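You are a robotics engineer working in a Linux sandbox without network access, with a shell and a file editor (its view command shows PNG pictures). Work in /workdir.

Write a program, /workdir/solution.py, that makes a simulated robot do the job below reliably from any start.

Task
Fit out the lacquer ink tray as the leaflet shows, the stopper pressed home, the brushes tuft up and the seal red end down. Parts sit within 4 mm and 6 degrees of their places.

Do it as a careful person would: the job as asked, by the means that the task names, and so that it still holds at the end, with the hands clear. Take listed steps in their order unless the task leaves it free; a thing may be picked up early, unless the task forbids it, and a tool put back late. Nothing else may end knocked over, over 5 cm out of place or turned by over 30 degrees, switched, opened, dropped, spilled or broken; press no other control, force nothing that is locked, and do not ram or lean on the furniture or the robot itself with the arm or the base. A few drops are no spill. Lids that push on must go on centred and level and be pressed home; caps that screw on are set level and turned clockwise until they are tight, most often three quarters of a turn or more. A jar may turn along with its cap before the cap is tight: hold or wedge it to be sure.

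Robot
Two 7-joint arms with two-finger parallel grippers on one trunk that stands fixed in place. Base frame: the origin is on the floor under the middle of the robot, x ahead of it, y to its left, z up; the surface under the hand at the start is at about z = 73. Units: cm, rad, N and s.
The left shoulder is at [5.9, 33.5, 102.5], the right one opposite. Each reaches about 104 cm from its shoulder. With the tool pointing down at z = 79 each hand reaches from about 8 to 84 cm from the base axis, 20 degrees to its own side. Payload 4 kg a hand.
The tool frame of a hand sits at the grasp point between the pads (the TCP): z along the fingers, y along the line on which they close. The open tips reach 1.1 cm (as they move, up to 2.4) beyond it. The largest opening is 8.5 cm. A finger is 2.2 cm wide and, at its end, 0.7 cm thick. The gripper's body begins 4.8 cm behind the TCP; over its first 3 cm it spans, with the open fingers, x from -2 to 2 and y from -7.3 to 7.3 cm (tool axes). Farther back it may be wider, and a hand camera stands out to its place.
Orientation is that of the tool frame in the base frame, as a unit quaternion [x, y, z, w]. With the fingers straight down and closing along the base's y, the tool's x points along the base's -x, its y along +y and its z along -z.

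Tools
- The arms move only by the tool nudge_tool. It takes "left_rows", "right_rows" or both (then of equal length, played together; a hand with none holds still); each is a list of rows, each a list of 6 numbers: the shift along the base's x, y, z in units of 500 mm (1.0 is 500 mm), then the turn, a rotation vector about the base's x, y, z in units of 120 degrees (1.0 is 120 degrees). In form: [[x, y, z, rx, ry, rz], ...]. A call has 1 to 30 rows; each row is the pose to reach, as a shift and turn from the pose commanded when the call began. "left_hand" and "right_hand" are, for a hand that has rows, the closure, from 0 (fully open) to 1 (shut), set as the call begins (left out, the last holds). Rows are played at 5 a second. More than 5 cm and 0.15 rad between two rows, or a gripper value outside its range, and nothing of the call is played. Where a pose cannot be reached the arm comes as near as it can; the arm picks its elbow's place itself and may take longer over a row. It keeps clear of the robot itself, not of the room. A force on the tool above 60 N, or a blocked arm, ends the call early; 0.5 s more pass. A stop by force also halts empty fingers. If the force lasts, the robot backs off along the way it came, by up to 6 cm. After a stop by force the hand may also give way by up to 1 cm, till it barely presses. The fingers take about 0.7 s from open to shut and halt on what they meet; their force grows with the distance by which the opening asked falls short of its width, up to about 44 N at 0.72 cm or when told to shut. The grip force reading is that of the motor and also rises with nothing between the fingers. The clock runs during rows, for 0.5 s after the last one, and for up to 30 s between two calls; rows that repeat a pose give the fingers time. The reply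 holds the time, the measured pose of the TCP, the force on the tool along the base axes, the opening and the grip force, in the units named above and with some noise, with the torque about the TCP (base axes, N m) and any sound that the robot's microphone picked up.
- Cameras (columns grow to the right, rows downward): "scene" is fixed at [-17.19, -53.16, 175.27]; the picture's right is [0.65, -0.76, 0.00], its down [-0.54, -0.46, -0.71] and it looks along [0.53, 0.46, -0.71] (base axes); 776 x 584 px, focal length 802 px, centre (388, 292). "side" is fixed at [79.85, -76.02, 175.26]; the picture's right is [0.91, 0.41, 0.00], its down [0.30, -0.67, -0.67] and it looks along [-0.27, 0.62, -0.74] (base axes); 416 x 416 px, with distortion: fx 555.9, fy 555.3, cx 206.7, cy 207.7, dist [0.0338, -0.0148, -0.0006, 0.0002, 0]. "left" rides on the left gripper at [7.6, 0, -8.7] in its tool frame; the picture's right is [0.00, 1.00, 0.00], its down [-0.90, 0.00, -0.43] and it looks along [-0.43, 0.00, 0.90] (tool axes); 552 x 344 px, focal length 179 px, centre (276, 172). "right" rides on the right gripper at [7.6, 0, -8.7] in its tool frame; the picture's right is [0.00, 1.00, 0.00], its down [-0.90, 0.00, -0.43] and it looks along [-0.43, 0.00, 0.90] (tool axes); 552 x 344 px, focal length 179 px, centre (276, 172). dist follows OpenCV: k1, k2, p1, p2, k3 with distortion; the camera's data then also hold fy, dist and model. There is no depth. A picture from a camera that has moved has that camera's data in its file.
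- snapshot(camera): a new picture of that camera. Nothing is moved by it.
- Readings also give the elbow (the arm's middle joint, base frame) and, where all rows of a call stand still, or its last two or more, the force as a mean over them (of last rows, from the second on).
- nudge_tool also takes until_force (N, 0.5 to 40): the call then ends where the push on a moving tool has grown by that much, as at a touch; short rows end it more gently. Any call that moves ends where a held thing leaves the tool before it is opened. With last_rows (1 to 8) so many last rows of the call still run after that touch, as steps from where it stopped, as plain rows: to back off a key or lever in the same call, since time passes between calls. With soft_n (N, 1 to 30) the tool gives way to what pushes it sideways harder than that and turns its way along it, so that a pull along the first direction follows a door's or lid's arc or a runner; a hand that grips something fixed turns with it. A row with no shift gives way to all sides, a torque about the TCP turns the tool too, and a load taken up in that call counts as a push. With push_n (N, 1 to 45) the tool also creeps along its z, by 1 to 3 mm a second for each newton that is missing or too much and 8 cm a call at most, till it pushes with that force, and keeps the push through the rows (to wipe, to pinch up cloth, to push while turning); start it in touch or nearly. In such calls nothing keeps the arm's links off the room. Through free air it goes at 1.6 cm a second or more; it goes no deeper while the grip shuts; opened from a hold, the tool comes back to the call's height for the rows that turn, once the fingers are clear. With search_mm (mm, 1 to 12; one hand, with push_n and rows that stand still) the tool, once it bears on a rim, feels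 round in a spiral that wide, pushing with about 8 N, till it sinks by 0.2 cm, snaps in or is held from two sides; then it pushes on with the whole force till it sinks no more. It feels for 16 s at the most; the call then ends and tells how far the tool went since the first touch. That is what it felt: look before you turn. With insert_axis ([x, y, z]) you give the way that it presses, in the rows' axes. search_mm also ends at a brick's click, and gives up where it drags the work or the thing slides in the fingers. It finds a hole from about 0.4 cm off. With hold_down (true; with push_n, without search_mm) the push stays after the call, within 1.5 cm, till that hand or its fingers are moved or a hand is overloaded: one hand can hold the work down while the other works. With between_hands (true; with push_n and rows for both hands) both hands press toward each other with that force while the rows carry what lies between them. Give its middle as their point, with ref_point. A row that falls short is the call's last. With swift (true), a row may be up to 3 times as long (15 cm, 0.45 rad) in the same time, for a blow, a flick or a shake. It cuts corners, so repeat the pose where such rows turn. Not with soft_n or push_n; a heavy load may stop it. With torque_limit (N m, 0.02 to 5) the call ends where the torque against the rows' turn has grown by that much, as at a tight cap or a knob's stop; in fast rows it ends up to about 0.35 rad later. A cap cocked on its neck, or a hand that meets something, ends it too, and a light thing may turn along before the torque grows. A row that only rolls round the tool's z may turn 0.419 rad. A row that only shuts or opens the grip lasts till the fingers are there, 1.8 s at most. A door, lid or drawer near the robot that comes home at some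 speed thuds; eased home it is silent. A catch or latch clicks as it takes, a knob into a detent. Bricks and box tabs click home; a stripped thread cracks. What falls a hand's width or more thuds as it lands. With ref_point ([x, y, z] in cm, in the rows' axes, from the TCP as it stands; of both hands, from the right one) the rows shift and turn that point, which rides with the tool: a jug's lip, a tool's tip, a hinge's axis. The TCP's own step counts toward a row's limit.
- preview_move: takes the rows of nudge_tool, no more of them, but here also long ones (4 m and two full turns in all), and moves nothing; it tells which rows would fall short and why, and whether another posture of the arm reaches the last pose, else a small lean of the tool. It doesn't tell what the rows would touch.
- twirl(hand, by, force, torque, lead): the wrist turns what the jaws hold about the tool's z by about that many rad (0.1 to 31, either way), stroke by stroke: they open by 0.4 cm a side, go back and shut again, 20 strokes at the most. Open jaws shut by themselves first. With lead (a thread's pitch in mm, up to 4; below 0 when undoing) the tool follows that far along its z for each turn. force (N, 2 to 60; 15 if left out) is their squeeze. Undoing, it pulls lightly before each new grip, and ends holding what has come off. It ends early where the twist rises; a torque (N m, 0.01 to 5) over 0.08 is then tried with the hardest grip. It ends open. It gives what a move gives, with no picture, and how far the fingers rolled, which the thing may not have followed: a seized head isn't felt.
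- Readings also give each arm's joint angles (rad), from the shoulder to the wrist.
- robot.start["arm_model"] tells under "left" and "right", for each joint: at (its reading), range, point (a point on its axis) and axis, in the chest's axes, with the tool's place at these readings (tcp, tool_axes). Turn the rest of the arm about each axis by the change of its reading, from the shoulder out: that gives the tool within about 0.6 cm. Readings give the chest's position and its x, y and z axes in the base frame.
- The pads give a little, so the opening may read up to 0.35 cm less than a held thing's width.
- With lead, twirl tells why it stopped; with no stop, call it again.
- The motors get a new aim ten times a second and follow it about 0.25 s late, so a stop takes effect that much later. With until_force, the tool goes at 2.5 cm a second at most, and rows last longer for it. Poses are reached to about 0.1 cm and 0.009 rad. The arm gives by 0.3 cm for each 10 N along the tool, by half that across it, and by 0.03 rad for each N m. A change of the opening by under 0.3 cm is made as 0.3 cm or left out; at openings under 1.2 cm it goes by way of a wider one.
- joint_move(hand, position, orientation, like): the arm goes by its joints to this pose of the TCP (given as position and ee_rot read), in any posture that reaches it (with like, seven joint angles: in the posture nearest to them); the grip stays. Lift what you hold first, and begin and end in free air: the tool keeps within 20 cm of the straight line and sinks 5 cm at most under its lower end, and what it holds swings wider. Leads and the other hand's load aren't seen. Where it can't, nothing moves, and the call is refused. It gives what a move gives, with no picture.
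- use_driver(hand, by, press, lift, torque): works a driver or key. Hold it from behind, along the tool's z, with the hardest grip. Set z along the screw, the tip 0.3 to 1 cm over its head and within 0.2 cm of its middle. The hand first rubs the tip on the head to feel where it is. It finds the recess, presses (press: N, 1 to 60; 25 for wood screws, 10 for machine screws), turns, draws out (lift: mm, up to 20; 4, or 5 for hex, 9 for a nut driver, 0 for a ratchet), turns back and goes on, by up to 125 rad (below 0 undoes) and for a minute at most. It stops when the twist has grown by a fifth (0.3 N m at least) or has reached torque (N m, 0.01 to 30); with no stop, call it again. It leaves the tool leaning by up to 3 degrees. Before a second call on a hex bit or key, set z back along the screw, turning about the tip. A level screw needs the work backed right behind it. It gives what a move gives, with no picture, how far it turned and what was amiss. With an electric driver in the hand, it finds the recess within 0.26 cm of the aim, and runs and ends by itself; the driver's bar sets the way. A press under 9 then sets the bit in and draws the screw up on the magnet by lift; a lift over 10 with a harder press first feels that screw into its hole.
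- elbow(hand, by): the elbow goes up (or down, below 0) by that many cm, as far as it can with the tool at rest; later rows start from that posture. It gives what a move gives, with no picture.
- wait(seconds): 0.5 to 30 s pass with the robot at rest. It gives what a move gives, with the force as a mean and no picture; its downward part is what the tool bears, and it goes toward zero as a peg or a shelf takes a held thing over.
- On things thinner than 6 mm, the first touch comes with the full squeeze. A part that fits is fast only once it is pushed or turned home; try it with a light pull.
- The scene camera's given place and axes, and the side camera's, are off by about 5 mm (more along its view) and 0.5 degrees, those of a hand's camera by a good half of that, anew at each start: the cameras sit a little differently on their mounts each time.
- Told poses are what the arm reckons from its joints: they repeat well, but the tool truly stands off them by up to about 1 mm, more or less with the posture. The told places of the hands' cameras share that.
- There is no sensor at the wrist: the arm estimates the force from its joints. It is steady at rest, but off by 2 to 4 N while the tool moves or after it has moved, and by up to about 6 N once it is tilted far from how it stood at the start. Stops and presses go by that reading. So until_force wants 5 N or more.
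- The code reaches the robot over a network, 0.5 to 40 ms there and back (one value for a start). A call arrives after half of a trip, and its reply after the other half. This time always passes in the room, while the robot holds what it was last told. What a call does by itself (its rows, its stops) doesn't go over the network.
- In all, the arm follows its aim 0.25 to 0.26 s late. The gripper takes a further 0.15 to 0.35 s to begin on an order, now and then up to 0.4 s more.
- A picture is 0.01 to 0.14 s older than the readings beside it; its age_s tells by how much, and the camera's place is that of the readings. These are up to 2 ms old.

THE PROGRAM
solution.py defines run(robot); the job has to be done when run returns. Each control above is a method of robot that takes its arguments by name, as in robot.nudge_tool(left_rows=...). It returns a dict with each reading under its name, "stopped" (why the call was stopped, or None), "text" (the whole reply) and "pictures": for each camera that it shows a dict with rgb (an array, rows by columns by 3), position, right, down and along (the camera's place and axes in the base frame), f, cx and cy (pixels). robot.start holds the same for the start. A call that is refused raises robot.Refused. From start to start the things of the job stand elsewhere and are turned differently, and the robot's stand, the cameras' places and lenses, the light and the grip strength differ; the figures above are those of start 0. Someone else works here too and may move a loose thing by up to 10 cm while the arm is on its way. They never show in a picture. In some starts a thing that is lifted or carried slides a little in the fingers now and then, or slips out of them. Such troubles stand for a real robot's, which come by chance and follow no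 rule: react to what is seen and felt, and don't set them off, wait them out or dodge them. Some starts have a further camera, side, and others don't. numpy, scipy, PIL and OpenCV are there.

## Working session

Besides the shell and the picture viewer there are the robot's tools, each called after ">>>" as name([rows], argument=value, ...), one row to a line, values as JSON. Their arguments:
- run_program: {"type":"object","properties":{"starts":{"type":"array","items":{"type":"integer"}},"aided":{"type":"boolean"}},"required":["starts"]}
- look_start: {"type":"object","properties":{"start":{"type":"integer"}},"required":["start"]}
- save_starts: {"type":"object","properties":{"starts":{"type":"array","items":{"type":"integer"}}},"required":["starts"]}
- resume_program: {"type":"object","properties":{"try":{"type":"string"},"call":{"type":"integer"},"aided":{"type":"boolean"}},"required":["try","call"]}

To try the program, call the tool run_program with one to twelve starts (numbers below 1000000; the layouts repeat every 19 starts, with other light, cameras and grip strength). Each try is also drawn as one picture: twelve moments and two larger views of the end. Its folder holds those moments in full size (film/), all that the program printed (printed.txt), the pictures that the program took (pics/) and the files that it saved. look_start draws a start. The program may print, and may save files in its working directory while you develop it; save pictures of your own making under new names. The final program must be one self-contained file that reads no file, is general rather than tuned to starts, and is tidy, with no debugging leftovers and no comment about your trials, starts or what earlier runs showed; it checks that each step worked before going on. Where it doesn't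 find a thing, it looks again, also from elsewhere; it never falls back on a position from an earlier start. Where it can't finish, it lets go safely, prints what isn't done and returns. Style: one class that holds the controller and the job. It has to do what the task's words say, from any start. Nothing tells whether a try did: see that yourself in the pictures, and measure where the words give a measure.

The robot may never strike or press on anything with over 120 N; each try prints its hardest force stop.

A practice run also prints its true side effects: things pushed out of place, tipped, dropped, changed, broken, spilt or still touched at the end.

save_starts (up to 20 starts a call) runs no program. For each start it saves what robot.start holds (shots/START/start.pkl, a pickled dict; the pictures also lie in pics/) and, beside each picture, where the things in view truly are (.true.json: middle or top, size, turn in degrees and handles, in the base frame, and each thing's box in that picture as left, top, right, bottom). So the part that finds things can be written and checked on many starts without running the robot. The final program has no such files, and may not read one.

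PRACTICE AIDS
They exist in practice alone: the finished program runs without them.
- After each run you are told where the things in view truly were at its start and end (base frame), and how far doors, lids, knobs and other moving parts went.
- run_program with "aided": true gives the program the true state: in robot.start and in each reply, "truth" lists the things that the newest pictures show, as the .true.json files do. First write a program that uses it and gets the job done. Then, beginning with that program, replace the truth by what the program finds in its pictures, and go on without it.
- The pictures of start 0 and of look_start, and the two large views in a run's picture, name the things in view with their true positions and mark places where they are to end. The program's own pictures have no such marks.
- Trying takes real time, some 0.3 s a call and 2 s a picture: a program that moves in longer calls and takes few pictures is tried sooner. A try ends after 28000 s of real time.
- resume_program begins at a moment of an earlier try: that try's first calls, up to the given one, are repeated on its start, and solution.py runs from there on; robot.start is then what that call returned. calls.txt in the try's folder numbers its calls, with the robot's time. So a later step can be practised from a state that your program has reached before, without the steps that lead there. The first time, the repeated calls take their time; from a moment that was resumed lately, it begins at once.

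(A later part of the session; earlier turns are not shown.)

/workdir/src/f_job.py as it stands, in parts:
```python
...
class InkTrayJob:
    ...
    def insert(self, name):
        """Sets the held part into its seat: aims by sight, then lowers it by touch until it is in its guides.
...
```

>>> run_program(starts=[166,167,168,169,170,171], aided=false)

```text
start 166: the program ran to its end; ended at 835 s after 460 calls; force stops 0; side effects: none; picture: runs/037_start166/film.png
truly, at the start (base frame, cm): short divider middle [60.0, 2.0, 74.6], turned -90.0 degrees; long divider middle [64.0, 2.0, 74.6], turned -90.0 degrees; purple inkstone middle [42.5, 18.5, 75.1], turned -90.0 degrees; ink stick rest middle [42.5, 28.0, 75.1], turned -90.0 degrees; vermilion ink stick middle [31.4, 29.0, 74.1], turned -7.0 degrees; copper water dropper middle [56.2, 23.4, 75.6], turned 54.0 degrees; seal paste pot middle [37.6, -32.4, 74.8], turned -101.0 degrees; blue porcelain lid middle [49.3, -29.8, 75.2], turned -169.0 degrees; walnut brush stand middle [42.3, -19.7, 75.7], turned -120.0 degrees; bamboo writing brush middle [60.0, -15.0, 83.8], turned -90.0 degrees; black writing brush middle [60.0, -21.0, 83.0], turned -90.0 degrees; red writing brush middle [60.0, -27.0, 82.1], turned -90.0 degrees; green stone seal middle [64.2, -27.7, 77.0], turned 158.0 degrees; brass stopper middle [66.8, 33.7, 73.9], turned 9.0 degrees; lacquer ink tray middle [46.0, 2.0, 74.9], turned -90.0 degrees; ink kit board middle [50.0, 2.0, 75.0], turned -90.0 degrees
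truly, at the end (base frame, cm): short divider middle [48.5, 4.3, 75.2], turned -90.0 degrees; long divider middle [45.9, 4.4, 75.2], turned 0.0 degrees; purple inkstone middle [42.9, 1.1, 75.7], turned -90.0 degrees; ink stick rest middle [42.8, 7.5, 75.7], turned -90.0 degrees; vermilion ink stick middle [42.8, 7.6, 77.1], turned -91.0 degrees; copper water dropper middle [51.8, 1.0, 76.2], turned -90.0 degrees; seal paste pot middle [51.6, 7.6, 75.7], turned 3.0 degrees; blue porcelain lid middle [51.6, 7.6, 77.7], turned -139.0 degrees; walnut brush stand middle [46.0, -4.5, 76.3], turned -90.0 degrees; bamboo writing brush middle [52.3, -4.5, 84.9], turned -75.0 degrees; black writing brush middle [48.1, -4.5, 84.1], turned -60.0 degrees; red writing brush middle [43.9, -4.5, 83.2], turned 75.0 degrees; green stone seal middle [39.7, -4.5, 78.5], turned -180.0 degrees; brass stopper middle [51.8, 1.2, 78.4], turned -149.0 degrees; striped cloth middle [51.5, 51.3, 75.7], its own corners [[61.4, 56.1, 74.8], [64.6, 51.6, 74.4], [42.5, 39.5, 73.0], [41.9, 56.4, 73.0]], 29% lying open
The ink tray is fitted out.

start 167: the program ran to its end; ended at 783 s after 433 calls; force stops 0; side effects: none; picture: runs/037_start167/film.png
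truly, at the start (base frame, cm): short divider middle [70.0, 7.0, 74.6], turned -90.0 degrees; long divider middle [74.0, 7.0, 74.6], turned -90.0 degrees; purple inkstone middle [49.2, 23.3, 75.1], turned 11.0 degrees; ink stick rest middle [47.3, 34.1, 75.1], turned 85.0 degrees; vermilion ink stick middle [76.1, 35.8, 74.7], turned -27.0 degrees; copper water dropper middle [67.0, 35.7, 75.6], turned 76.0 degrees; seal paste pot middle [65.4, -14.9, 75.1], turned 85.0 degrees; blue porcelain lid middle [52.2, -24.7, 75.2], turned 2.0 degrees; walnut brush stand middle [55.0, -8.0, 75.7], turned -90.0 degrees; bamboo writing brush middle [70.0, -10.0, 83.8], turned -90.0 degrees; black writing brush middle [70.0, -16.0, 83.0], turned -90.0 degrees; red writing brush middle [70.0, -22.0, 82.1], turned -90.0 degrees; green stone seal middle [42.8, -12.0, 76.1], turned 126.0 degrees; brass stopper middle [65.3, 27.2, 74.6], turned 152.0 degrees; lacquer ink tray middle [56.0, 7.0, 74.9], turned -90.0 degrees; ink kit board middle [60.0, 7.0, 75.0], turned -90.0 degrees
truly, at the end (base frame, cm): short divider middle [58.6, 9.4, 75.2], turned -90.0 degrees; long divider middle [56.1, 9.4, 75.2], turned 0.0 degrees; purple inkstone middle [52.8, 6.3, 75.7], turned -89.0 degrees; ink stick rest middle [52.8, 12.6, 75.7], turned 90.0 degrees; vermilion ink stick middle [52.9, 12.6, 77.1], turned -91.0 degrees; copper water dropper middle [61.9, 6.2, 76.2], turned -92.0 degrees; seal paste pot middle [61.8, 12.6, 75.7], turned 84.0 degrees; blue porcelain lid middle [61.8, 12.6, 77.7], turned 19.0 degrees; walnut brush stand middle [55.9, 0.6, 76.3], turned -90.0 degrees; bamboo writing brush middle [62.2, 0.6, 84.9], turned -60.0 degrees; black writing brush middle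 [58.1, 0.7, 84.1], turned -75.0 degrees; red writing brush middle [53.9, 0.6, 83.2], turned 120.0 degrees; green stone seal middle [49.6, 0.7, 78.5], turned 90.0 degrees; brass stopper middle [61.9, 6.4, 78.4], turned -130.0 degrees; striped cloth middle [61.5, 56.3, 75.7], its own corners [[71.4, 61.1, 74.8], [74.6, 56.6, 74.4], [52.5, 44.5, 73.0], [51.9, 61.4, 73.0]], 29% lying open
The ink tray is fitted out.

start 168: the program ran to its end; ended at 772 s after 424 calls; force stops 0; side effects: none; picture: runs/037_start168/film.png
truly, at the start (base frame, cm): short divider middle [61.4, -16.2, 74.6], turned -87.0 degrees; long divider middle [69.0, 2.0, 74.6], turned -90.0 degrees; purple inkstone middle [42.3, 17.9, 75.1], turned -75.0 degrees; ink stick rest middle [44.8, 31.3, 75.1], turned 148.0 degrees; vermilion ink stick middle [65.3, 16.5, 75.0], turned -37.0 degrees; copper water dropper middle [56.5, 31.0, 75.6], turned -90.0 degrees; seal paste pot middle [43.5, -20.5, 75.1], turned -90.0 degrees; blue porcelain lid middle [53.8, -27.8, 75.2], turned 138.0 degrees; walnut brush stand middle [50.0, -13.0, 75.7], turned -90.0 degrees; bamboo writing brush middle [65.0, -15.0, 83.8], turned -90.0 degrees; black writing brush middle [65.0, -21.0, 83.0], turned -90.0 degrees; red writing brush middle [65.0, -27.0, 82.1], turned -90.0 degrees; green stone seal middle [66.1, -35.0, 73.8], turned 179.0 degrees; brass stopper middle [54.9, 13.3, 74.6], turned -132.0 degrees; lacquer ink tray middle [51.0, 2.0, 74.9], turned -90.0 degrees; ink kit board middle [55.0, 2.0, 75.0], turned -90.0 degrees
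truly, at the end (base frame, cm): short divider middle [53.6, 4.4, 75.2], turned -90.0 degrees; long divider middle [51.0, 4.3, 75.2], turned 0.0 degrees; purple inkstone middle [47.9, 1.2, 75.7], turned -90.0 degrees; ink stick rest middle [47.8, 7.6, 75.7], turned 89.0 degrees; vermilion ink stick middle [47.9, 7.7, 77.1], turned -91.0 degrees; copper water dropper middle [56.7, 1.0, 76.2], turned -91.0 degrees; seal paste pot middle [56.7, 7.7, 75.7], turned -75.0 degrees; blue porcelain lid middle [56.8, 7.7, 77.7], turned 168.0 degrees; walnut brush stand middle [50.9, -4.5, 76.3], turned -91.0 degrees; bamboo writing brush middle [57.2, -4.6, 84.9], turned 0.0 degrees; black writing brush middle [53.0, -4.5, 84.1], turned -76.0 degrees; red writing brush middle [48.8, -4.5, 83.2], turned -76.0 degrees; green stone seal middle [44.6, -4.5, 78.5], turned -180.0 degrees; brass stopper middle [56.7, 1.1, 78.4], turned -127.0 degrees; striped cloth middle [56.5, 51.3, 75.7], its own corners [[66.4, 56.1, 74.8], [69.6, 51.6, 74.4], [47.5, 39.5, 73.0], [46.9, 56.4, 73.0]], 29% lying open
The ink tray is fitted out.

start 169: the program ran to its end; ended at 830 s after 455 calls; force stops 0; side effects: none; picture: runs/037_start169/film.png
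truly, at the start (base frame, cm): short divider middle [64.8, 3.7, 74.6], turned -73.0 degrees; long divider middle [65.3, -20.6, 74.6], turned -87.0 degrees; purple inkstone middle [42.5, 3.5, 75.1], turned -90.0 degrees; ink stick rest middle [42.5, 13.0, 75.1], turned -90.0 degrees; vermilion ink stick middle [54.4, 6.2, 75.2], turned -111.0 degrees; copper water dropper middle [54.0, 13.9, 75.6], turned -90.0 degrees; seal paste pot middle [32.8, -39.2, 74.9], turned 73.0 degrees; blue porcelain lid middle [41.4, -36.8, 75.2], turned -78.0 degrees; walnut brush stand middle [47.2, -28.4, 75.7], turned 77.0 degrees; bamboo writing brush middle [60.0, -30.0, 83.8], turned -90.0 degrees; black writing brush middle [60.0, -36.0, 83.0], turned -90.0 degrees; red writing brush middle [60.0, -42.0, 82.1], turned -90.0 degrees; green stone seal middle [45.2, -47.9, 76.1], turned -6.0 degrees; brass stopper middle [59.4, 11.2, 74.6], turned -8.0 degrees; lacquer ink tray middle [46.0, -13.0, 74.9], turned -90.0 degrees; ink kit board middle [50.0, -13.0, 75.0], turned -90.0 degrees
truly, at the end (base frame, cm): short divider middle [48.4, -10.6, 75.2], turned -90.0 degrees; long divider middle [45.9, -10.6, 75.2], turned 0.0 degrees; purple inkstone middle [42.7, -13.7, 75.7], turned -90.0 degrees; ink stick rest middle [42.6, -7.4, 75.7], turned -90.0 degrees; vermilion ink stick middle [42.6, -7.4, 77.1], turned -90.0 degrees; copper water dropper middle [51.6, -14.0, 76.2], turned -89.0 degrees; seal paste pot middle [51.5, -7.4, 75.7], turned 43.0 degrees; blue porcelain lid middle [51.5, -7.4, 77.7], turned -49.0 degrees; walnut brush stand middle [45.9, -19.5, 76.3], turned -90.0 degrees; bamboo writing brush middle [52.2, -19.4, 84.9], turned -90.0 degrees; black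 writing brush middle [48.1, -19.4, 84.1], turned -60.0 degrees; red writing brush middle [43.8, -19.5, 83.2], turned 90.0 degrees; green stone seal middle [39.6, -19.5, 78.5], turned 1.0 degrees; brass stopper middle [51.6, -13.9, 78.4], turned 57.0 degrees; striped cloth middle [51.5, 36.3, 75.7], its own corners [[61.4, 41.1, 74.8], [64.6, 36.6, 74.4], [42.5, 24.5, 73.0], [41.9, 41.4, 73.0]], 29% lying open; cloth box middle [45.0, 71.5, 75.5], turned -90.0 degrees
The ink tray is fitted out.

start 170: the program ran to its end; ended at 628 s after 230 calls; force stops 0; side effects: none; picture: runs/037_start170/film.png
truly, at the start (base frame, cm): short divider middle [70.0, 2.0, 74.6], turned -90.0 degrees; long divider middle [74.0, 2.0, 74.6], turned -90.0 degrees; purple inkstone middle [45.6, 19.8, 75.1], turned 91.0 degrees; ink stick rest middle [50.2, 29.5, 75.1], turned -72.0 degrees; vermilion ink stick middle [66.8, 22.4, 75.0], turned 118.0 degrees; copper water dropper middle [67.0, 30.5, 75.6], turned -46.0 degrees; seal paste pot middle [53.1, -27.0, 75.1], turned 106.0 degrees; blue porcelain lid middle [62.2, -26.4, 75.2], turned 10.0 degrees; walnut brush stand middle [55.0, -13.0, 75.7], turned -90.0 degrees; bamboo writing brush middle [70.0, -15.0, 83.8], turned -90.0 degrees; black writing brush middle [70.0, -21.0, 83.0], turned -90.0 degrees; red writing brush middle [70.0, -27.0, 82.1], turned -90.0 degrees; green stone seal middle [45.2, -25.9, 77.0], turned 1.0 degrees; brass stopper middle [44.2, 14.6, 74.6], turned -157.0 degrees; lacquer ink tray middle [56.0, 2.0, 74.9], turned -90.0 degrees; ink kit board middle [60.0, 2.0, 75.0], turned -90.0 degrees
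truly, at the end (base frame, cm): short divider middle [58.5, 4.4, 75.2], turned -90.0 degrees; long divider middle [56.0, 4.3, 75.2], turned 0.0 degrees; purple inkstone middle [52.8, 1.1, 75.7], turned -90.0 degrees; ink stick rest middle [52.7, 7.6, 75.7], turned -90.0 degrees; vermilion ink stick middle [66.8, 22.4, 75.0], turned 118.0 degrees; copper water dropper middle [61.7, 1.1, 76.2], turned -90.0 degrees; seal paste pot middle [61.9, 7.5, 75.7], turned 137.0 degrees; blue porcelain lid middle [61.8, 7.5, 77.7], turned 41.0 degrees; walnut brush stand middle [55.0, -13.0, 75.7], turned -90.0 degrees; bamboo writing brush middle [70.0, -15.0, 83.8], turned -90.0 degrees; black writing brush middle [70.0, -21.0, 83.0], turned -90.0 degrees; red writing brush middle [70.0, -27.0, 82.1], turned -90.0 degrees; green stone seal middle [45.2, -25.9, 77.0], turned 1.0 degrees; brass stopper middle [64.4, 4.0, 76.5], turned 164.0 degrees; striped cloth middle [61.5, 51.3, 75.7], its own corners [[71.4, 56.1, 74.8], [74.6, 51.6, 74.4], [52.5, 39.5, 73.0], [51.9, 56.4, 73.0]], 29% lying open
Stopped (stopper: the fingers cannot take it where it lies).
Not done: stopper, ink stick, stand, bamboo brush, black brush, red brush, seal

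start 171: the program ran to its end; ended at 671 s after 285 calls; force stops 0; side effects: none; picture: runs/037_start171/film.png
truly, at the start (base frame, cm): short divider middle [65.0, 7.0, 74.6], turned -90.0 degrees; long divider middle [69.0, 7.0, 74.6], turned -90.0 degrees; purple inkstone middle [42.8, 23.3, 75.1], turned 104.0 degrees; ink stick rest middle [54.9, 26.5, 75.1], turned -26.0 degrees; vermilion ink stick middle [68.5, 27.2, 74.6], turned -150.0 degrees; copper water dropper middle [60.9, 38.8, 75.6], turned 118.0 degrees; seal paste pot middle [47.0, -19.0, 75.1], turned 77.0 degrees; blue porcelain lid middle [71.9, -19.2, 74.9], turned -88.0 degrees; walnut brush stand middle [50.0, -8.0, 75.7], turned -90.0 degrees; bamboo writing brush middle [65.0, -10.0, 83.8], turned -90.0 degrees; black writing brush middle [65.0, -16.0, 83.0], turned -90.0 degrees; red writing brush middle [65.0, -22.0, 82.1], turned -90.0 degrees; green stone seal middle [57.2, -21.2, 77.0], turned -158.0 degrees; brass stopper middle [69.3, 38.1, 74.6], turned 3.0 degrees; lacquer ink tray middle [51.0, 7.0, 74.9], turned -90.0 degrees; ink kit board middle [55.0, 7.0, 75.0], turned -90.0 degrees
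truly, at the end (base frame, cm): short divider middle [53.4, 9.4, 75.2], turned -90.0 degrees; long divider middle [51.0, 9.4, 75.2], turned 0.0 degrees; purple inkstone middle [47.8, 6.2, 75.7], turned -90.0 degrees; ink stick rest middle [47.7, 12.6, 75.7], turned -89.0 degrees; vermilion ink stick middle [68.5, 27.2, 74.6], turned -150.0 degrees; copper water dropper middle [56.7, 6.1, 76.2], turned -90.0 degrees; seal paste pot middle [56.7, 12.6, 75.7], turned 121.0 degrees; blue porcelain lid middle [56.7, 12.5, 77.7], turned -42.0 degrees; walnut brush stand middle [50.0, -8.0, 75.7], turned -90.0 degrees; bamboo writing brush middle [65.0, -10.0, 83.8], turned -90.0 degrees; black writing brush middle [65.0, -16.0, 83.0], turned -90.0 degrees; red writing brush middle [65.0, -22.0, 82.1], turned -90.0 degrees; green stone seal middle [57.2, -21.2, 77.0], turned -158.0 degrees; brass stopper middle [54.8, 3.7, 76.3], turned -117.0 degrees; striped cloth middle [56.5, 56.3, 75.7], its own corners [[66.4, 61.1, 74.8], [69.6, 56.6, 74.4], [47.5, 44.5, 73.0], [46.9, 61.4, 73.0]], 29% lying open
Stopped (stopper: the fingers cannot take it where it lies).
Not done: stopper, ink stick, stand, bamboo brush, black brush, red brush, seal
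```

```bash
cd /workdir; for r in 037_start170 037_start171; do echo == $r; head -3 runs/$r/calls.txt | cut -c1-300; wc -l runs/$r/calls.txt; ls runs/$r/pics | tail -45 | tr '\n' ' '; echo; done; ls runs/037_start170
```

```text
== 037_start170
1 0.3 s snapshot
2 0.3 s snapshot
3 6.3 s nudge_tool
230 runs/037_start170/calls.txt
167_left.png 175_left.json 175_left.png 177_left.json 177_left.png 182_left.json 182_left.png 186_right.json 186_right.png 189_right.json 189_right.png 193_right.json 193_right.png 199_right.json 199_right.png 201_right.json 201_right.png 209_right.json 209_right.png 211_right.json 211_right.png 215_left.json 215_left.png 222_left.json 222_left.png 224_left.json 224_left.png 230_left.json 230_left.png 234_left.json 234_left.png 239_left.json 239_left.png 244_left.json 244_left.png 249_left.json 249_left.png 253_left.json 253_left.png 258_right.json 258_right.png 263_left.json 263_left.png 266_left.json 266_left.png 
== 037_start171
1 0.3 s snapshot
2 0.3 s snapshot
3 6.3 s nudge_tool
285 runs/037_start171/calls.txt
218_left.png 220_left.json 220_left.png 233_left.json 233_left.png 237_right.json 237_right.png 240_right.json 240_right.png 248_right.json 248_right.png 250_right.json 250_right.png 258_right.json 258_right.png 261_left.json 261_left.png 264_left.json 264_left.png 271_left.json 271_left.png 277_left.json 277_left.png 283_left.json 283_left.png 289_left.json 289_left.png 291_left.json 291_left.png 297_left.json 297_left.png 302_left.json 302_left.png 306_left.json 306_left.png 311_right.json 311_right.png 314_right.json 314_right.png 318_right.json 318_right.png 321_right.json 321_right.png 325_right.json 325_right.png 
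calls.txt
film
film.png
pics
printed.txt
solution.py
```

```bash
cd /workdir && cat pics.py; sed -n 185,230p runs/037_start170/calls.txt | awk '{printf "%s:%s:%s ", $1,$2,substr($4,1,4)}'; echo; sed -n 205,285p runs/037_start171/calls.txt | awk '{printf "%s:%s:%s ", $1,$2,substr($4,1,4)}'; echo; cat runs/037_start170/pics/230_left.json | head -c 600
```

```text
# pics.py RUN FROM TO: contact sheet of the hand pictures between two times
import cv2,numpy as np,glob,os,sys
d='/workdir/runs/'+sys.argv[1]+'/'; a,b=map(float,sys.argv[2:4])
fs=[f for f in sorted(glob.glob(d+'pics/*.png'),key=lambda f:int(os.path.basename(f).split('_')[0])) if not os.path.basename(f).startswith('000')]
T=[l.split()[:2] for l in open(d+'calls.txt') if 'snapshot' in l]; ims=[]
for k,(f,t) in enumerate(zip(fs,T)):
    if a<=float(t[1])<=b:
        im=cv2.resize(cv2.imread(f),(388,242)); cv2.putText(im,'#%d c%s %ss'%(k,*t),(5,20),0,.6,(0,255,0),2); ims.append(im)
ims=ims[:16]; ims+=[ims[0]*0]*(-len(ims)%4)
cv2.imwrite('/workdir/v/a.png',np.vstack([np.hstack(ims[k:k+4]) for k in range(0,len(ims),4)]))
185:345.3:snap 186:349.2:nudg 187:350.7:nudg 188:352.0:nudg 189:353.6:nudg 190:357.6:nudg 191:357.6:snap 192:359.2:nudg 193:359.2:snap 194:360.8:nudg 195:361.6:nudg 196:363.3:nudg 197:364.6:nudg 198:366.3:nudg 199:366.3:snap 200:372.7:nudg 201:377.9:nudg 202:377.9:snap 203:401.6:nudg 204:407.3:nudg 205:409.7:nudg 206:409.7:snap 207:433.5:nudg 208:440.3:nudg 209:441.0:nudg 210:441.0:snap 211:465.4:nudg 212:466.4:nudg 213:472.9:nudg 214:472.9:snap 215:498.9:nudg 216:505.5:nudg 217:505.5:snap 218:532.3:nudg 219:535.7:nudg 220:539.3:nudg 221:539.4:snap 222:569.5:nudg 223:573.1:nudg 224:576.5:nudg 225:576.5:snap 226:590.4:nudg 227:594.7:nudg 228:594.8:snap 229:624.6:nudg 230:627.9:nudg 
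205:420.6:nudg 206:420.6:snap 207:424.0:nudg 208:425.5:nudg 209:426.8:nudg 210:430.1:nudg 211:434.2:join 212:437.8:nudg 213:437.8:snap 214:439.5:nudg 215:439.5:snap 216:440.5:nudg 217:441.2:nudg 218:442.1:nudg 219:443.8:nudg 220:445.1:nudg 221:446.7:nudg 222:446.7:snap 223:450.9:nudg 224:454.4:nudg 225:454.4:snap 226:459.4:nudg 227:462.3:nudg 228:462.4:snap 229:466.2:nudg 230:467.7:nudg 231:469.0:nudg 232:470.0:nudg 233:472.3:nudg 234:472.4:snap 235:473.7:nudg 236:475.3:nudg 237:476.6:nudg 238:478.1:nudg 239:480.9:nudg 240:480.9:snap 241:483.4:nudg 242:485.7:nudg 243:494.1:join 244:497.3:nudg 245:497.4:snap 246:500.4:nudg 247:502.4:nudg 248:503.7:nudg 249:504.7:nudg 250:508.6:nudg 251:508.6:snap 252:510.2:nudg 253:510.2:snap 254:511.8:nudg 255:512.5:nudg 256:513.2:nudg 257:514.6:nudg 258:515.7:nudg 259:515.8:snap 260:516.6:nudg 261:518.0:nudg 262:519.7:nudg 263:521.2:nudg 264:521.3:snap 265:528.0:nudg 266:531.1:nudg 267:531.2:snap 268:549.9:nudg 269:553.4:nudg 270:557.2:nudg 271:557.2:snap 272:574.7:nudg 273:577.8:nudg 274:577.9:snap 275:597.3:nudg 276:600.6:nudg 277:600.7:snap 278:621.4:nudg 279:624.5:nudg 280:624.6:snap 281:644.9:nudg 282:648.0:nudg 283:648.1:snap 284:667.1:nudg 285:670.6:nudg 
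{"position": [66.03, 15.21, 82.01], "right": [0.9553, -0.2956, -0.002], "down": [-0.0288, -0.0999, 0.9946], "along": [-0.2942, -0.9501, -0.104], "f": 179.0, "cx": 276.0, "cy": 172.0, "age_s": 0.037}
```

```bash
cd /workdir && python pics.py 037_start170 320 510 && cp v/a.png v/b.png && python pics.py 037_start171 410 580
```

```text
(no output)
```

View /workdir/v/b.png

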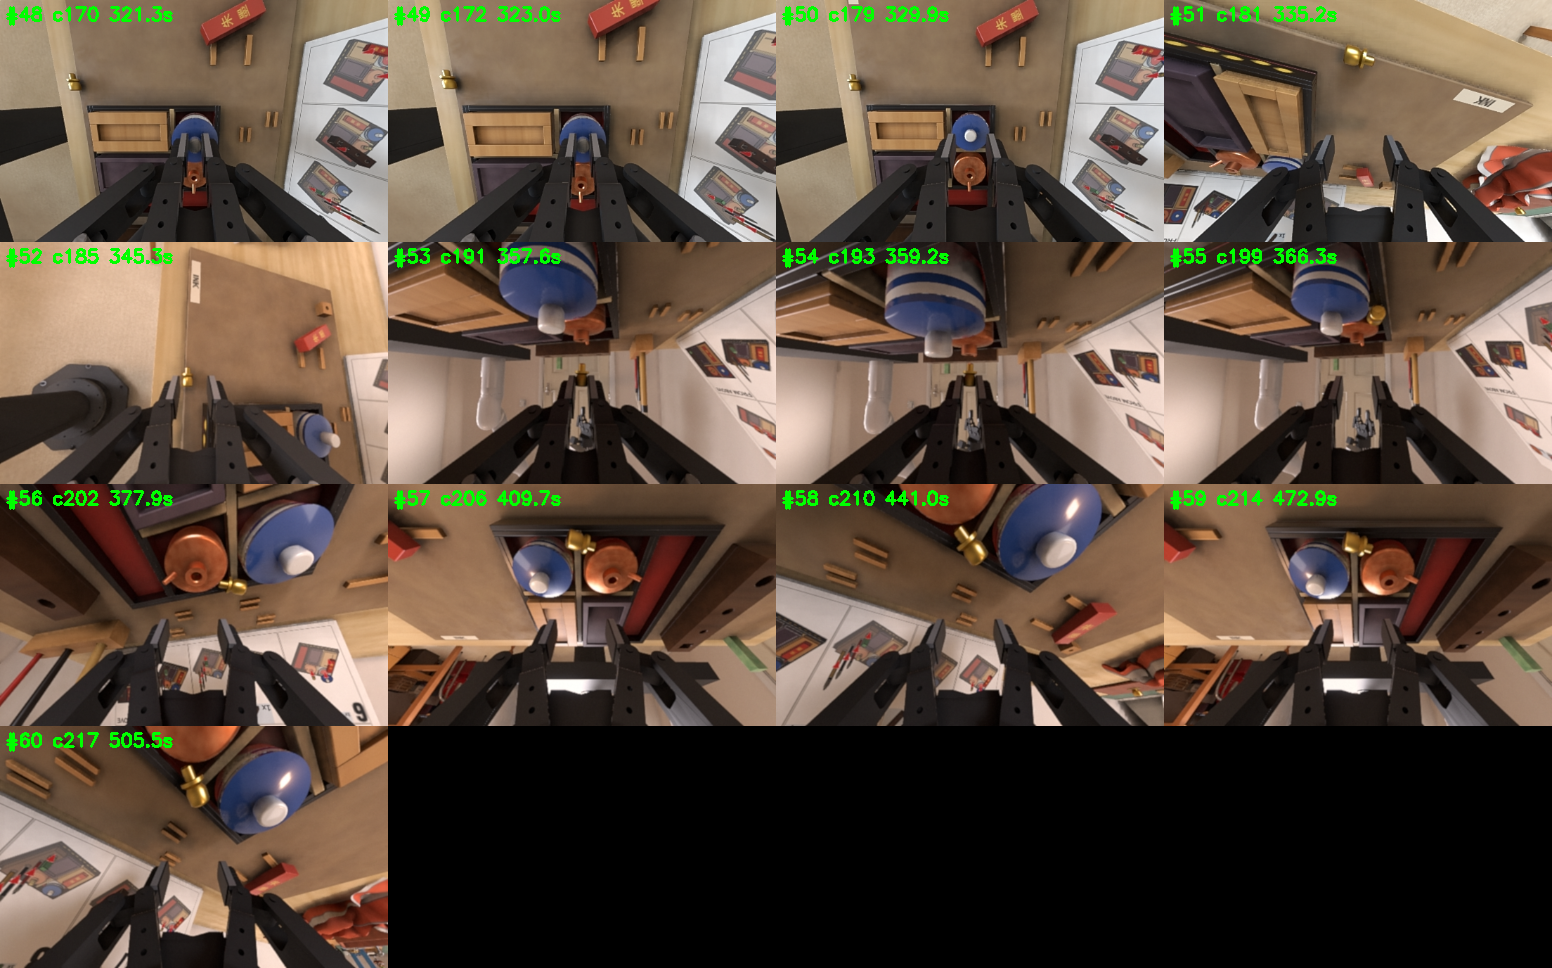

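View /workdir/v/a.png

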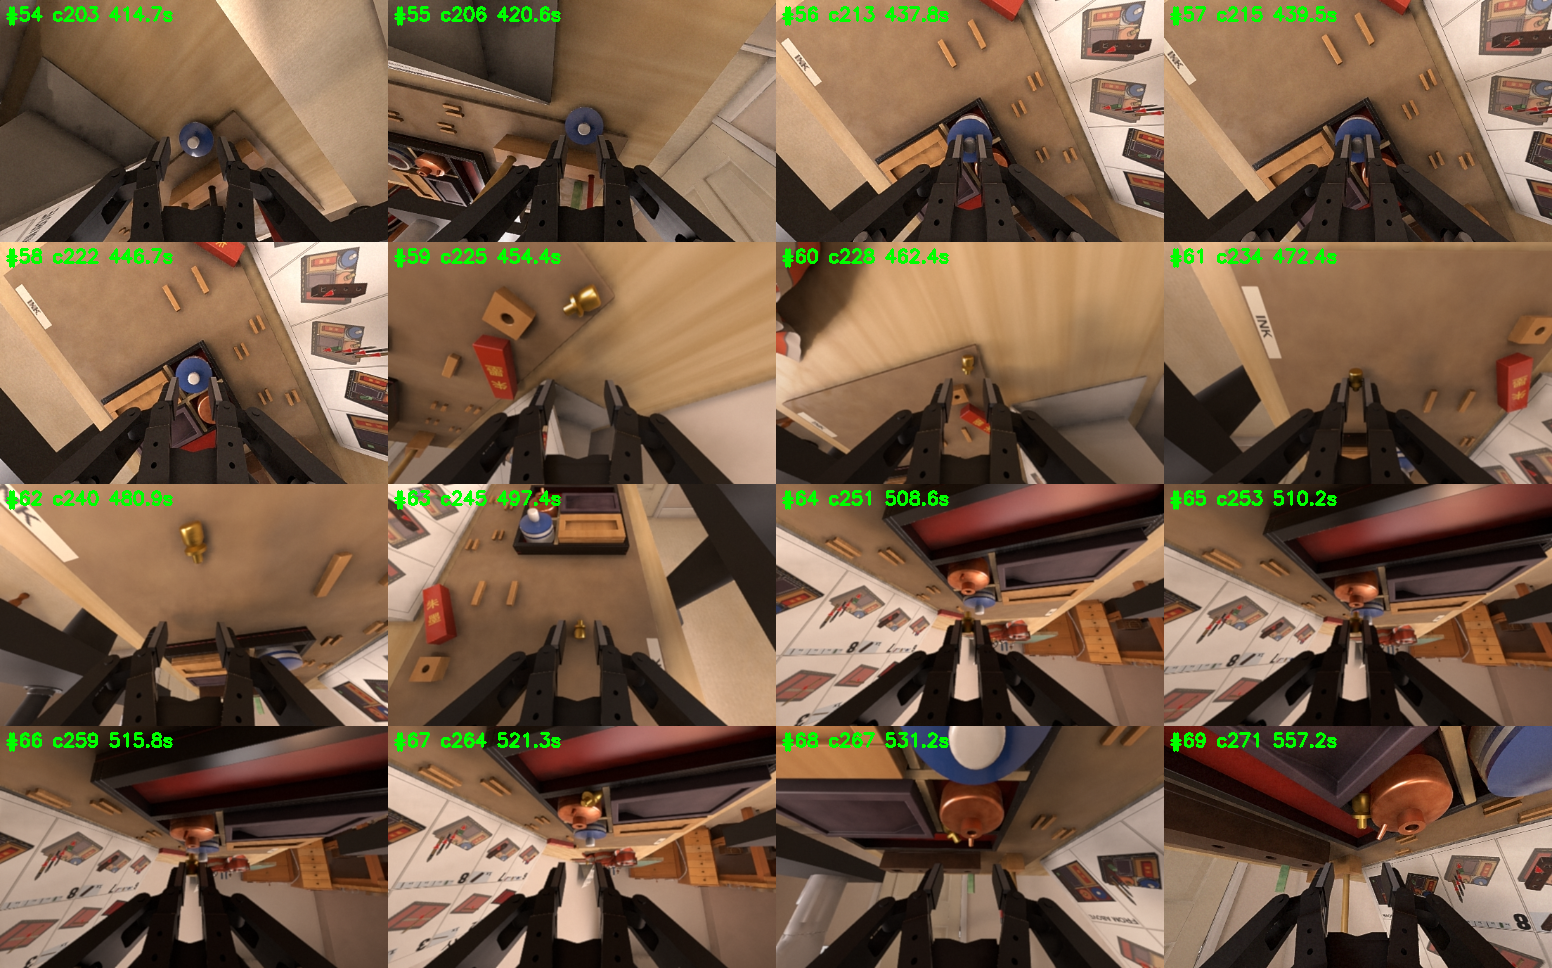

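```bash
cd /workdir && cat > t_c.py <<'E'
import cv2,numpy as np,glob,os
def F(r): return [f for f in sorted(glob.glob('runs/'+r+'/pics/*.png'),key=lambda f:int(os.path.basename(f).split('_')[0])) if not os.path.basename(f).startswith('000')]
ims=[]
for r,ks in(('037_start170',(52,53,54,55)),('037_start171',(63,64,65,66,67))):
    fs=F(r)
    for k in ks:
        im=cv2.imread(fs[k])[80:240,216:336]; im=cv2.resize(im,None,fx=2.6,fy=2.6,interpolation=cv2.INTER_CUBIC); im=(255*(im/255.)**.7).astype(np.uint8); cv2.putText(im,'%s #%d'%(r[-3:],k),(5,20),0,.6,(0,255,0),2); ims.append(im)
ims.insert(4,ims[0]*0)
cv2.imwrite('v/a.png',np.vstack([np.hstack(ims[:5]),np.hstack(ims[5:])]))
E
python t_c.py; for d in runs/03[0-6]*/; do [ -f $d/log.txt ] && awk -v d=$(basename $d) '/=== attempt/{on=($0~/stopper/)} on&&/take stopper/{sub(/err.*/,"");printf "\n%s %s",d,$0} on&&/nudge.*until_force.: 6/{printf " p"} on&&/seated stopper/{printf " %s",$4} on&&/set down/{printf " SETDOWN"}' $d/log.txt; done | sed -E 's/ +/ /g; s/take stopper //' | cut -c1-170
```

```text
030_start132 359 left cost 5.2 lean 37 gap 2.9000000000000004 grasp [-1.67 0. 3.2 ] [ 0.87 0. -0.5 ] p p p p p p p p p p True True True
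030_start133 350 left cost 3.0 lean 4 gap 2.9000000000000004 grasp [2.01 0. 2.21] [-1. 0. -0.] SETDOWN p
030_start133 385 left cost 4.1 lean 49 gap 2.9000000000000004 grasp [-1.75 0. 3.35] [ 0.71 0. -0.71] p p True True True
030_start134 333 left cost 4.2 lean 49 gap 2.9000000000000004 grasp [-1.75 0. 3.35] [ 0.71 0. -0.71] p True True True
030_start135 326 left cost 3.5 lean 4 gap 3.98 grasp [ 1.43 -1.48 1.19] [-0.5 0.87 -0. ] SETDOWN p
030_start135 362 left cost 4.2 lean 49 gap 2.9000000000000004 grasp [-1.75 0. 3.35] [ 0.71 0. -0.71] p p p True False stopper True False stopper True True True
030_start136 347 right cost 2.9 lean 4 gap 3.98 grasp [ 1.43 -1.48 1.19] [-0.5 0.87 -0. ] SETDOWN p
030_start136 377 right cost 4.4 lean 49 gap 2.9000000000000004 grasp [-1.75 0. 3.35] [ 0.71 0. -0.71] p p p p True True True
030_start137 340 right cost 3.0 lean 4 gap 3.98 grasp [ 1.27 -1.57 1.19] [-0.71 0.71 -0. ] SETDOWN p
030_start137 382 right cost 3.6 lean 49 gap 2.9000000000000004 grasp [-1.75 0. 3.35] [ 0.71 0. -0.71] p True True True
030_start150 337 right cost 2.9 lean 4 gap 3.98 grasp [ 1.43 -1.48 1.19] [-0.5 0.87 -0. ] SETDOWN p
030_start150 361 right cost 4.1 lean 49 gap 2.9000000000000004 grasp [-1.75 0. 3.35] [ 0.71 0. -0.71] p p True True True
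032_start139 323 left cost 3.4 lean 4 gap 3.98 grasp [ 1.12 -1.72 1.19] [-0.71 0.71 -0. ] SETDOWN p
032_start139 360 left cost 4.2 lean 49 gap 2.9000000000000004 grasp [-1.75 0. 3.35] [ 0.71 0. -0.71] p p p True False stopper True False stopper
032_start139 469 left cost 1.2 lean 20 gap 2.9000000000000004 grasp [-0.36 0. 3.71] [ 0.26 0. -0.97] p p p True
032_start142 326 left cost 3.9 lean 49 gap 2.9000000000000004 grasp [-1.6 0. 3.35] [ 0.71 0. -0.71] p True True
035_start151 584 left cost 3.7 lean 4 gap 3.98 grasp [ 1.43 -1.48 1.19] [-0.5 0.87 -0. ] SETDOWN
035_start151 630 left cost 3.0 lean 4 gap 3.98 grasp [1.63 1.13 1.19] [-0.87 -0.5 0. ] SETDOWN p
035_start151 665 left cost 3.7 lean 49 gap 2.9000000000000004 grasp [-1.6 0. 3.35] [ 0.71 0. -0.71] p True
035_start152 366 left cost 3.1 lean 4 gap 3.1 grasp [2. 0. 0.45] [-1. 0. -0.] SETDOWN p
035_start152 400 left cost 3.8 lean 49 gap 2.9000000000000004 grasp [-1.6 0. 3.35] [ 0.71 0. -0.71] p p True
035_start153 374 left cost 3.6 lean 49 gap 2.9000000000000004 grasp [-1.75 0. 3.35] [ 0.71 0. -0.71] p p p p p p p p p p p True
035_start154 326 left cost 3.9 lean 4 gap 3.1 grasp [-2. 0. 0.45] [1. 0. 0.] SETDOWN p
035_start154 354 left cost 4.1 lean 49 gap 2.9000000000000004 grasp [-1.75 0. 3.35] [ 0.71 0. -0.71] p True
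035_start155 376 right cost 2.9 lean 4 gap 3.98 grasp [ 0.5 -1.92 1.19] [-0.26 0.97 -0. ] SETDOWN p
035_start155 401 right cost 4.1 lean 49 gap 2.9000000000000004 grasp [-1.75 0. 3.35] [ 0.71 0. -0.71] p True
035_start156 390 right cost 3.0 lean 4 gap 3.1 grasp [2. 0. 0.45] [-1. 0. -0.] SETDOWN p
035_start156 415 right cost 3.7 lean 49 gap 2.9000000000000004 grasp [-1.6 0. 3.35] [ 0.71 0. -0.71] p p p p True
035_start157 402 right cost 3.0 lean 4 gap 3.1 grasp [2. 0. 0.45] [-1. 0. -0.] SETDOWN p
035_start157 438 right cost 4.1 lean 49 gap 2.9000000000000004 grasp [-1.75 0. 3.35] [ 0.71 0. -0.71] p True
036_start159 362 left cost 4.3 lean 49 gap 2.9000000000000004 grasp [-1.75 0. 3.35] [ 0.71 0. -0.71] p p p p p p p p True
036_start160 350 left cost 3.1 lean 4 gap 3.98 grasp [ 1.43 -1.48 1.19] [-0.5 0.87 -0. ] SETDOWN p
036_start160 378 left cost 5.1 lean 49 gap 2.9000000000000004 grasp [-1.75 0. 3.35] [ 0.71 0. -0.71] p True
036_start161 332 left cost 4.3 lean 49 gap 2.9000000000000004 grasp [-1.75 0. 3.35] [ 0.71 0. -0.71] p p True
036_start162 575 left cost 4.2 lean 49 gap 2.9000000000000004 grasp [-1.75 0. 3.35] [ 0.71 0. -0.71] p True
036_start163 353 right cost 3.1 lean 16 gap 3.98 grasp [ 1.12 -1.72 1.19] [-0.71 0.71 -0. ] SETDOWN SETDOWN p
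036_start163 461 left cost 3.7 lean 1 gap 2.9000000000000004 grasp [-1.67 0. 3.2 ] [ 0.87 0. -0.5 ] p p p p p p p p p p p p SETDOWN p True
036_start164 415 left cost 3.4 lean 4 gap 3.98 grasp [1.93 0.68 1.19] [-0.87 -0.5 0. ] SETDOWN p
036_start164 444 left cost 4.1 lean 49 gap 2.9000000000000004 grasp [-1.75 0. 3.35] [ 0.71 0. -0.71] p True
036_start165 327 left cost 3.6 lean 4 gap 2.9000000000000004 grasp [-2.01 0. 2.21] [1. 0. 0.] SETDOWN p
036_start165 353 left cost 4.1 lean 49 gap 2.9000000000000004 grasp [-1.75 0. 3.35] [ 0.71 0. -0.71] p p True
```

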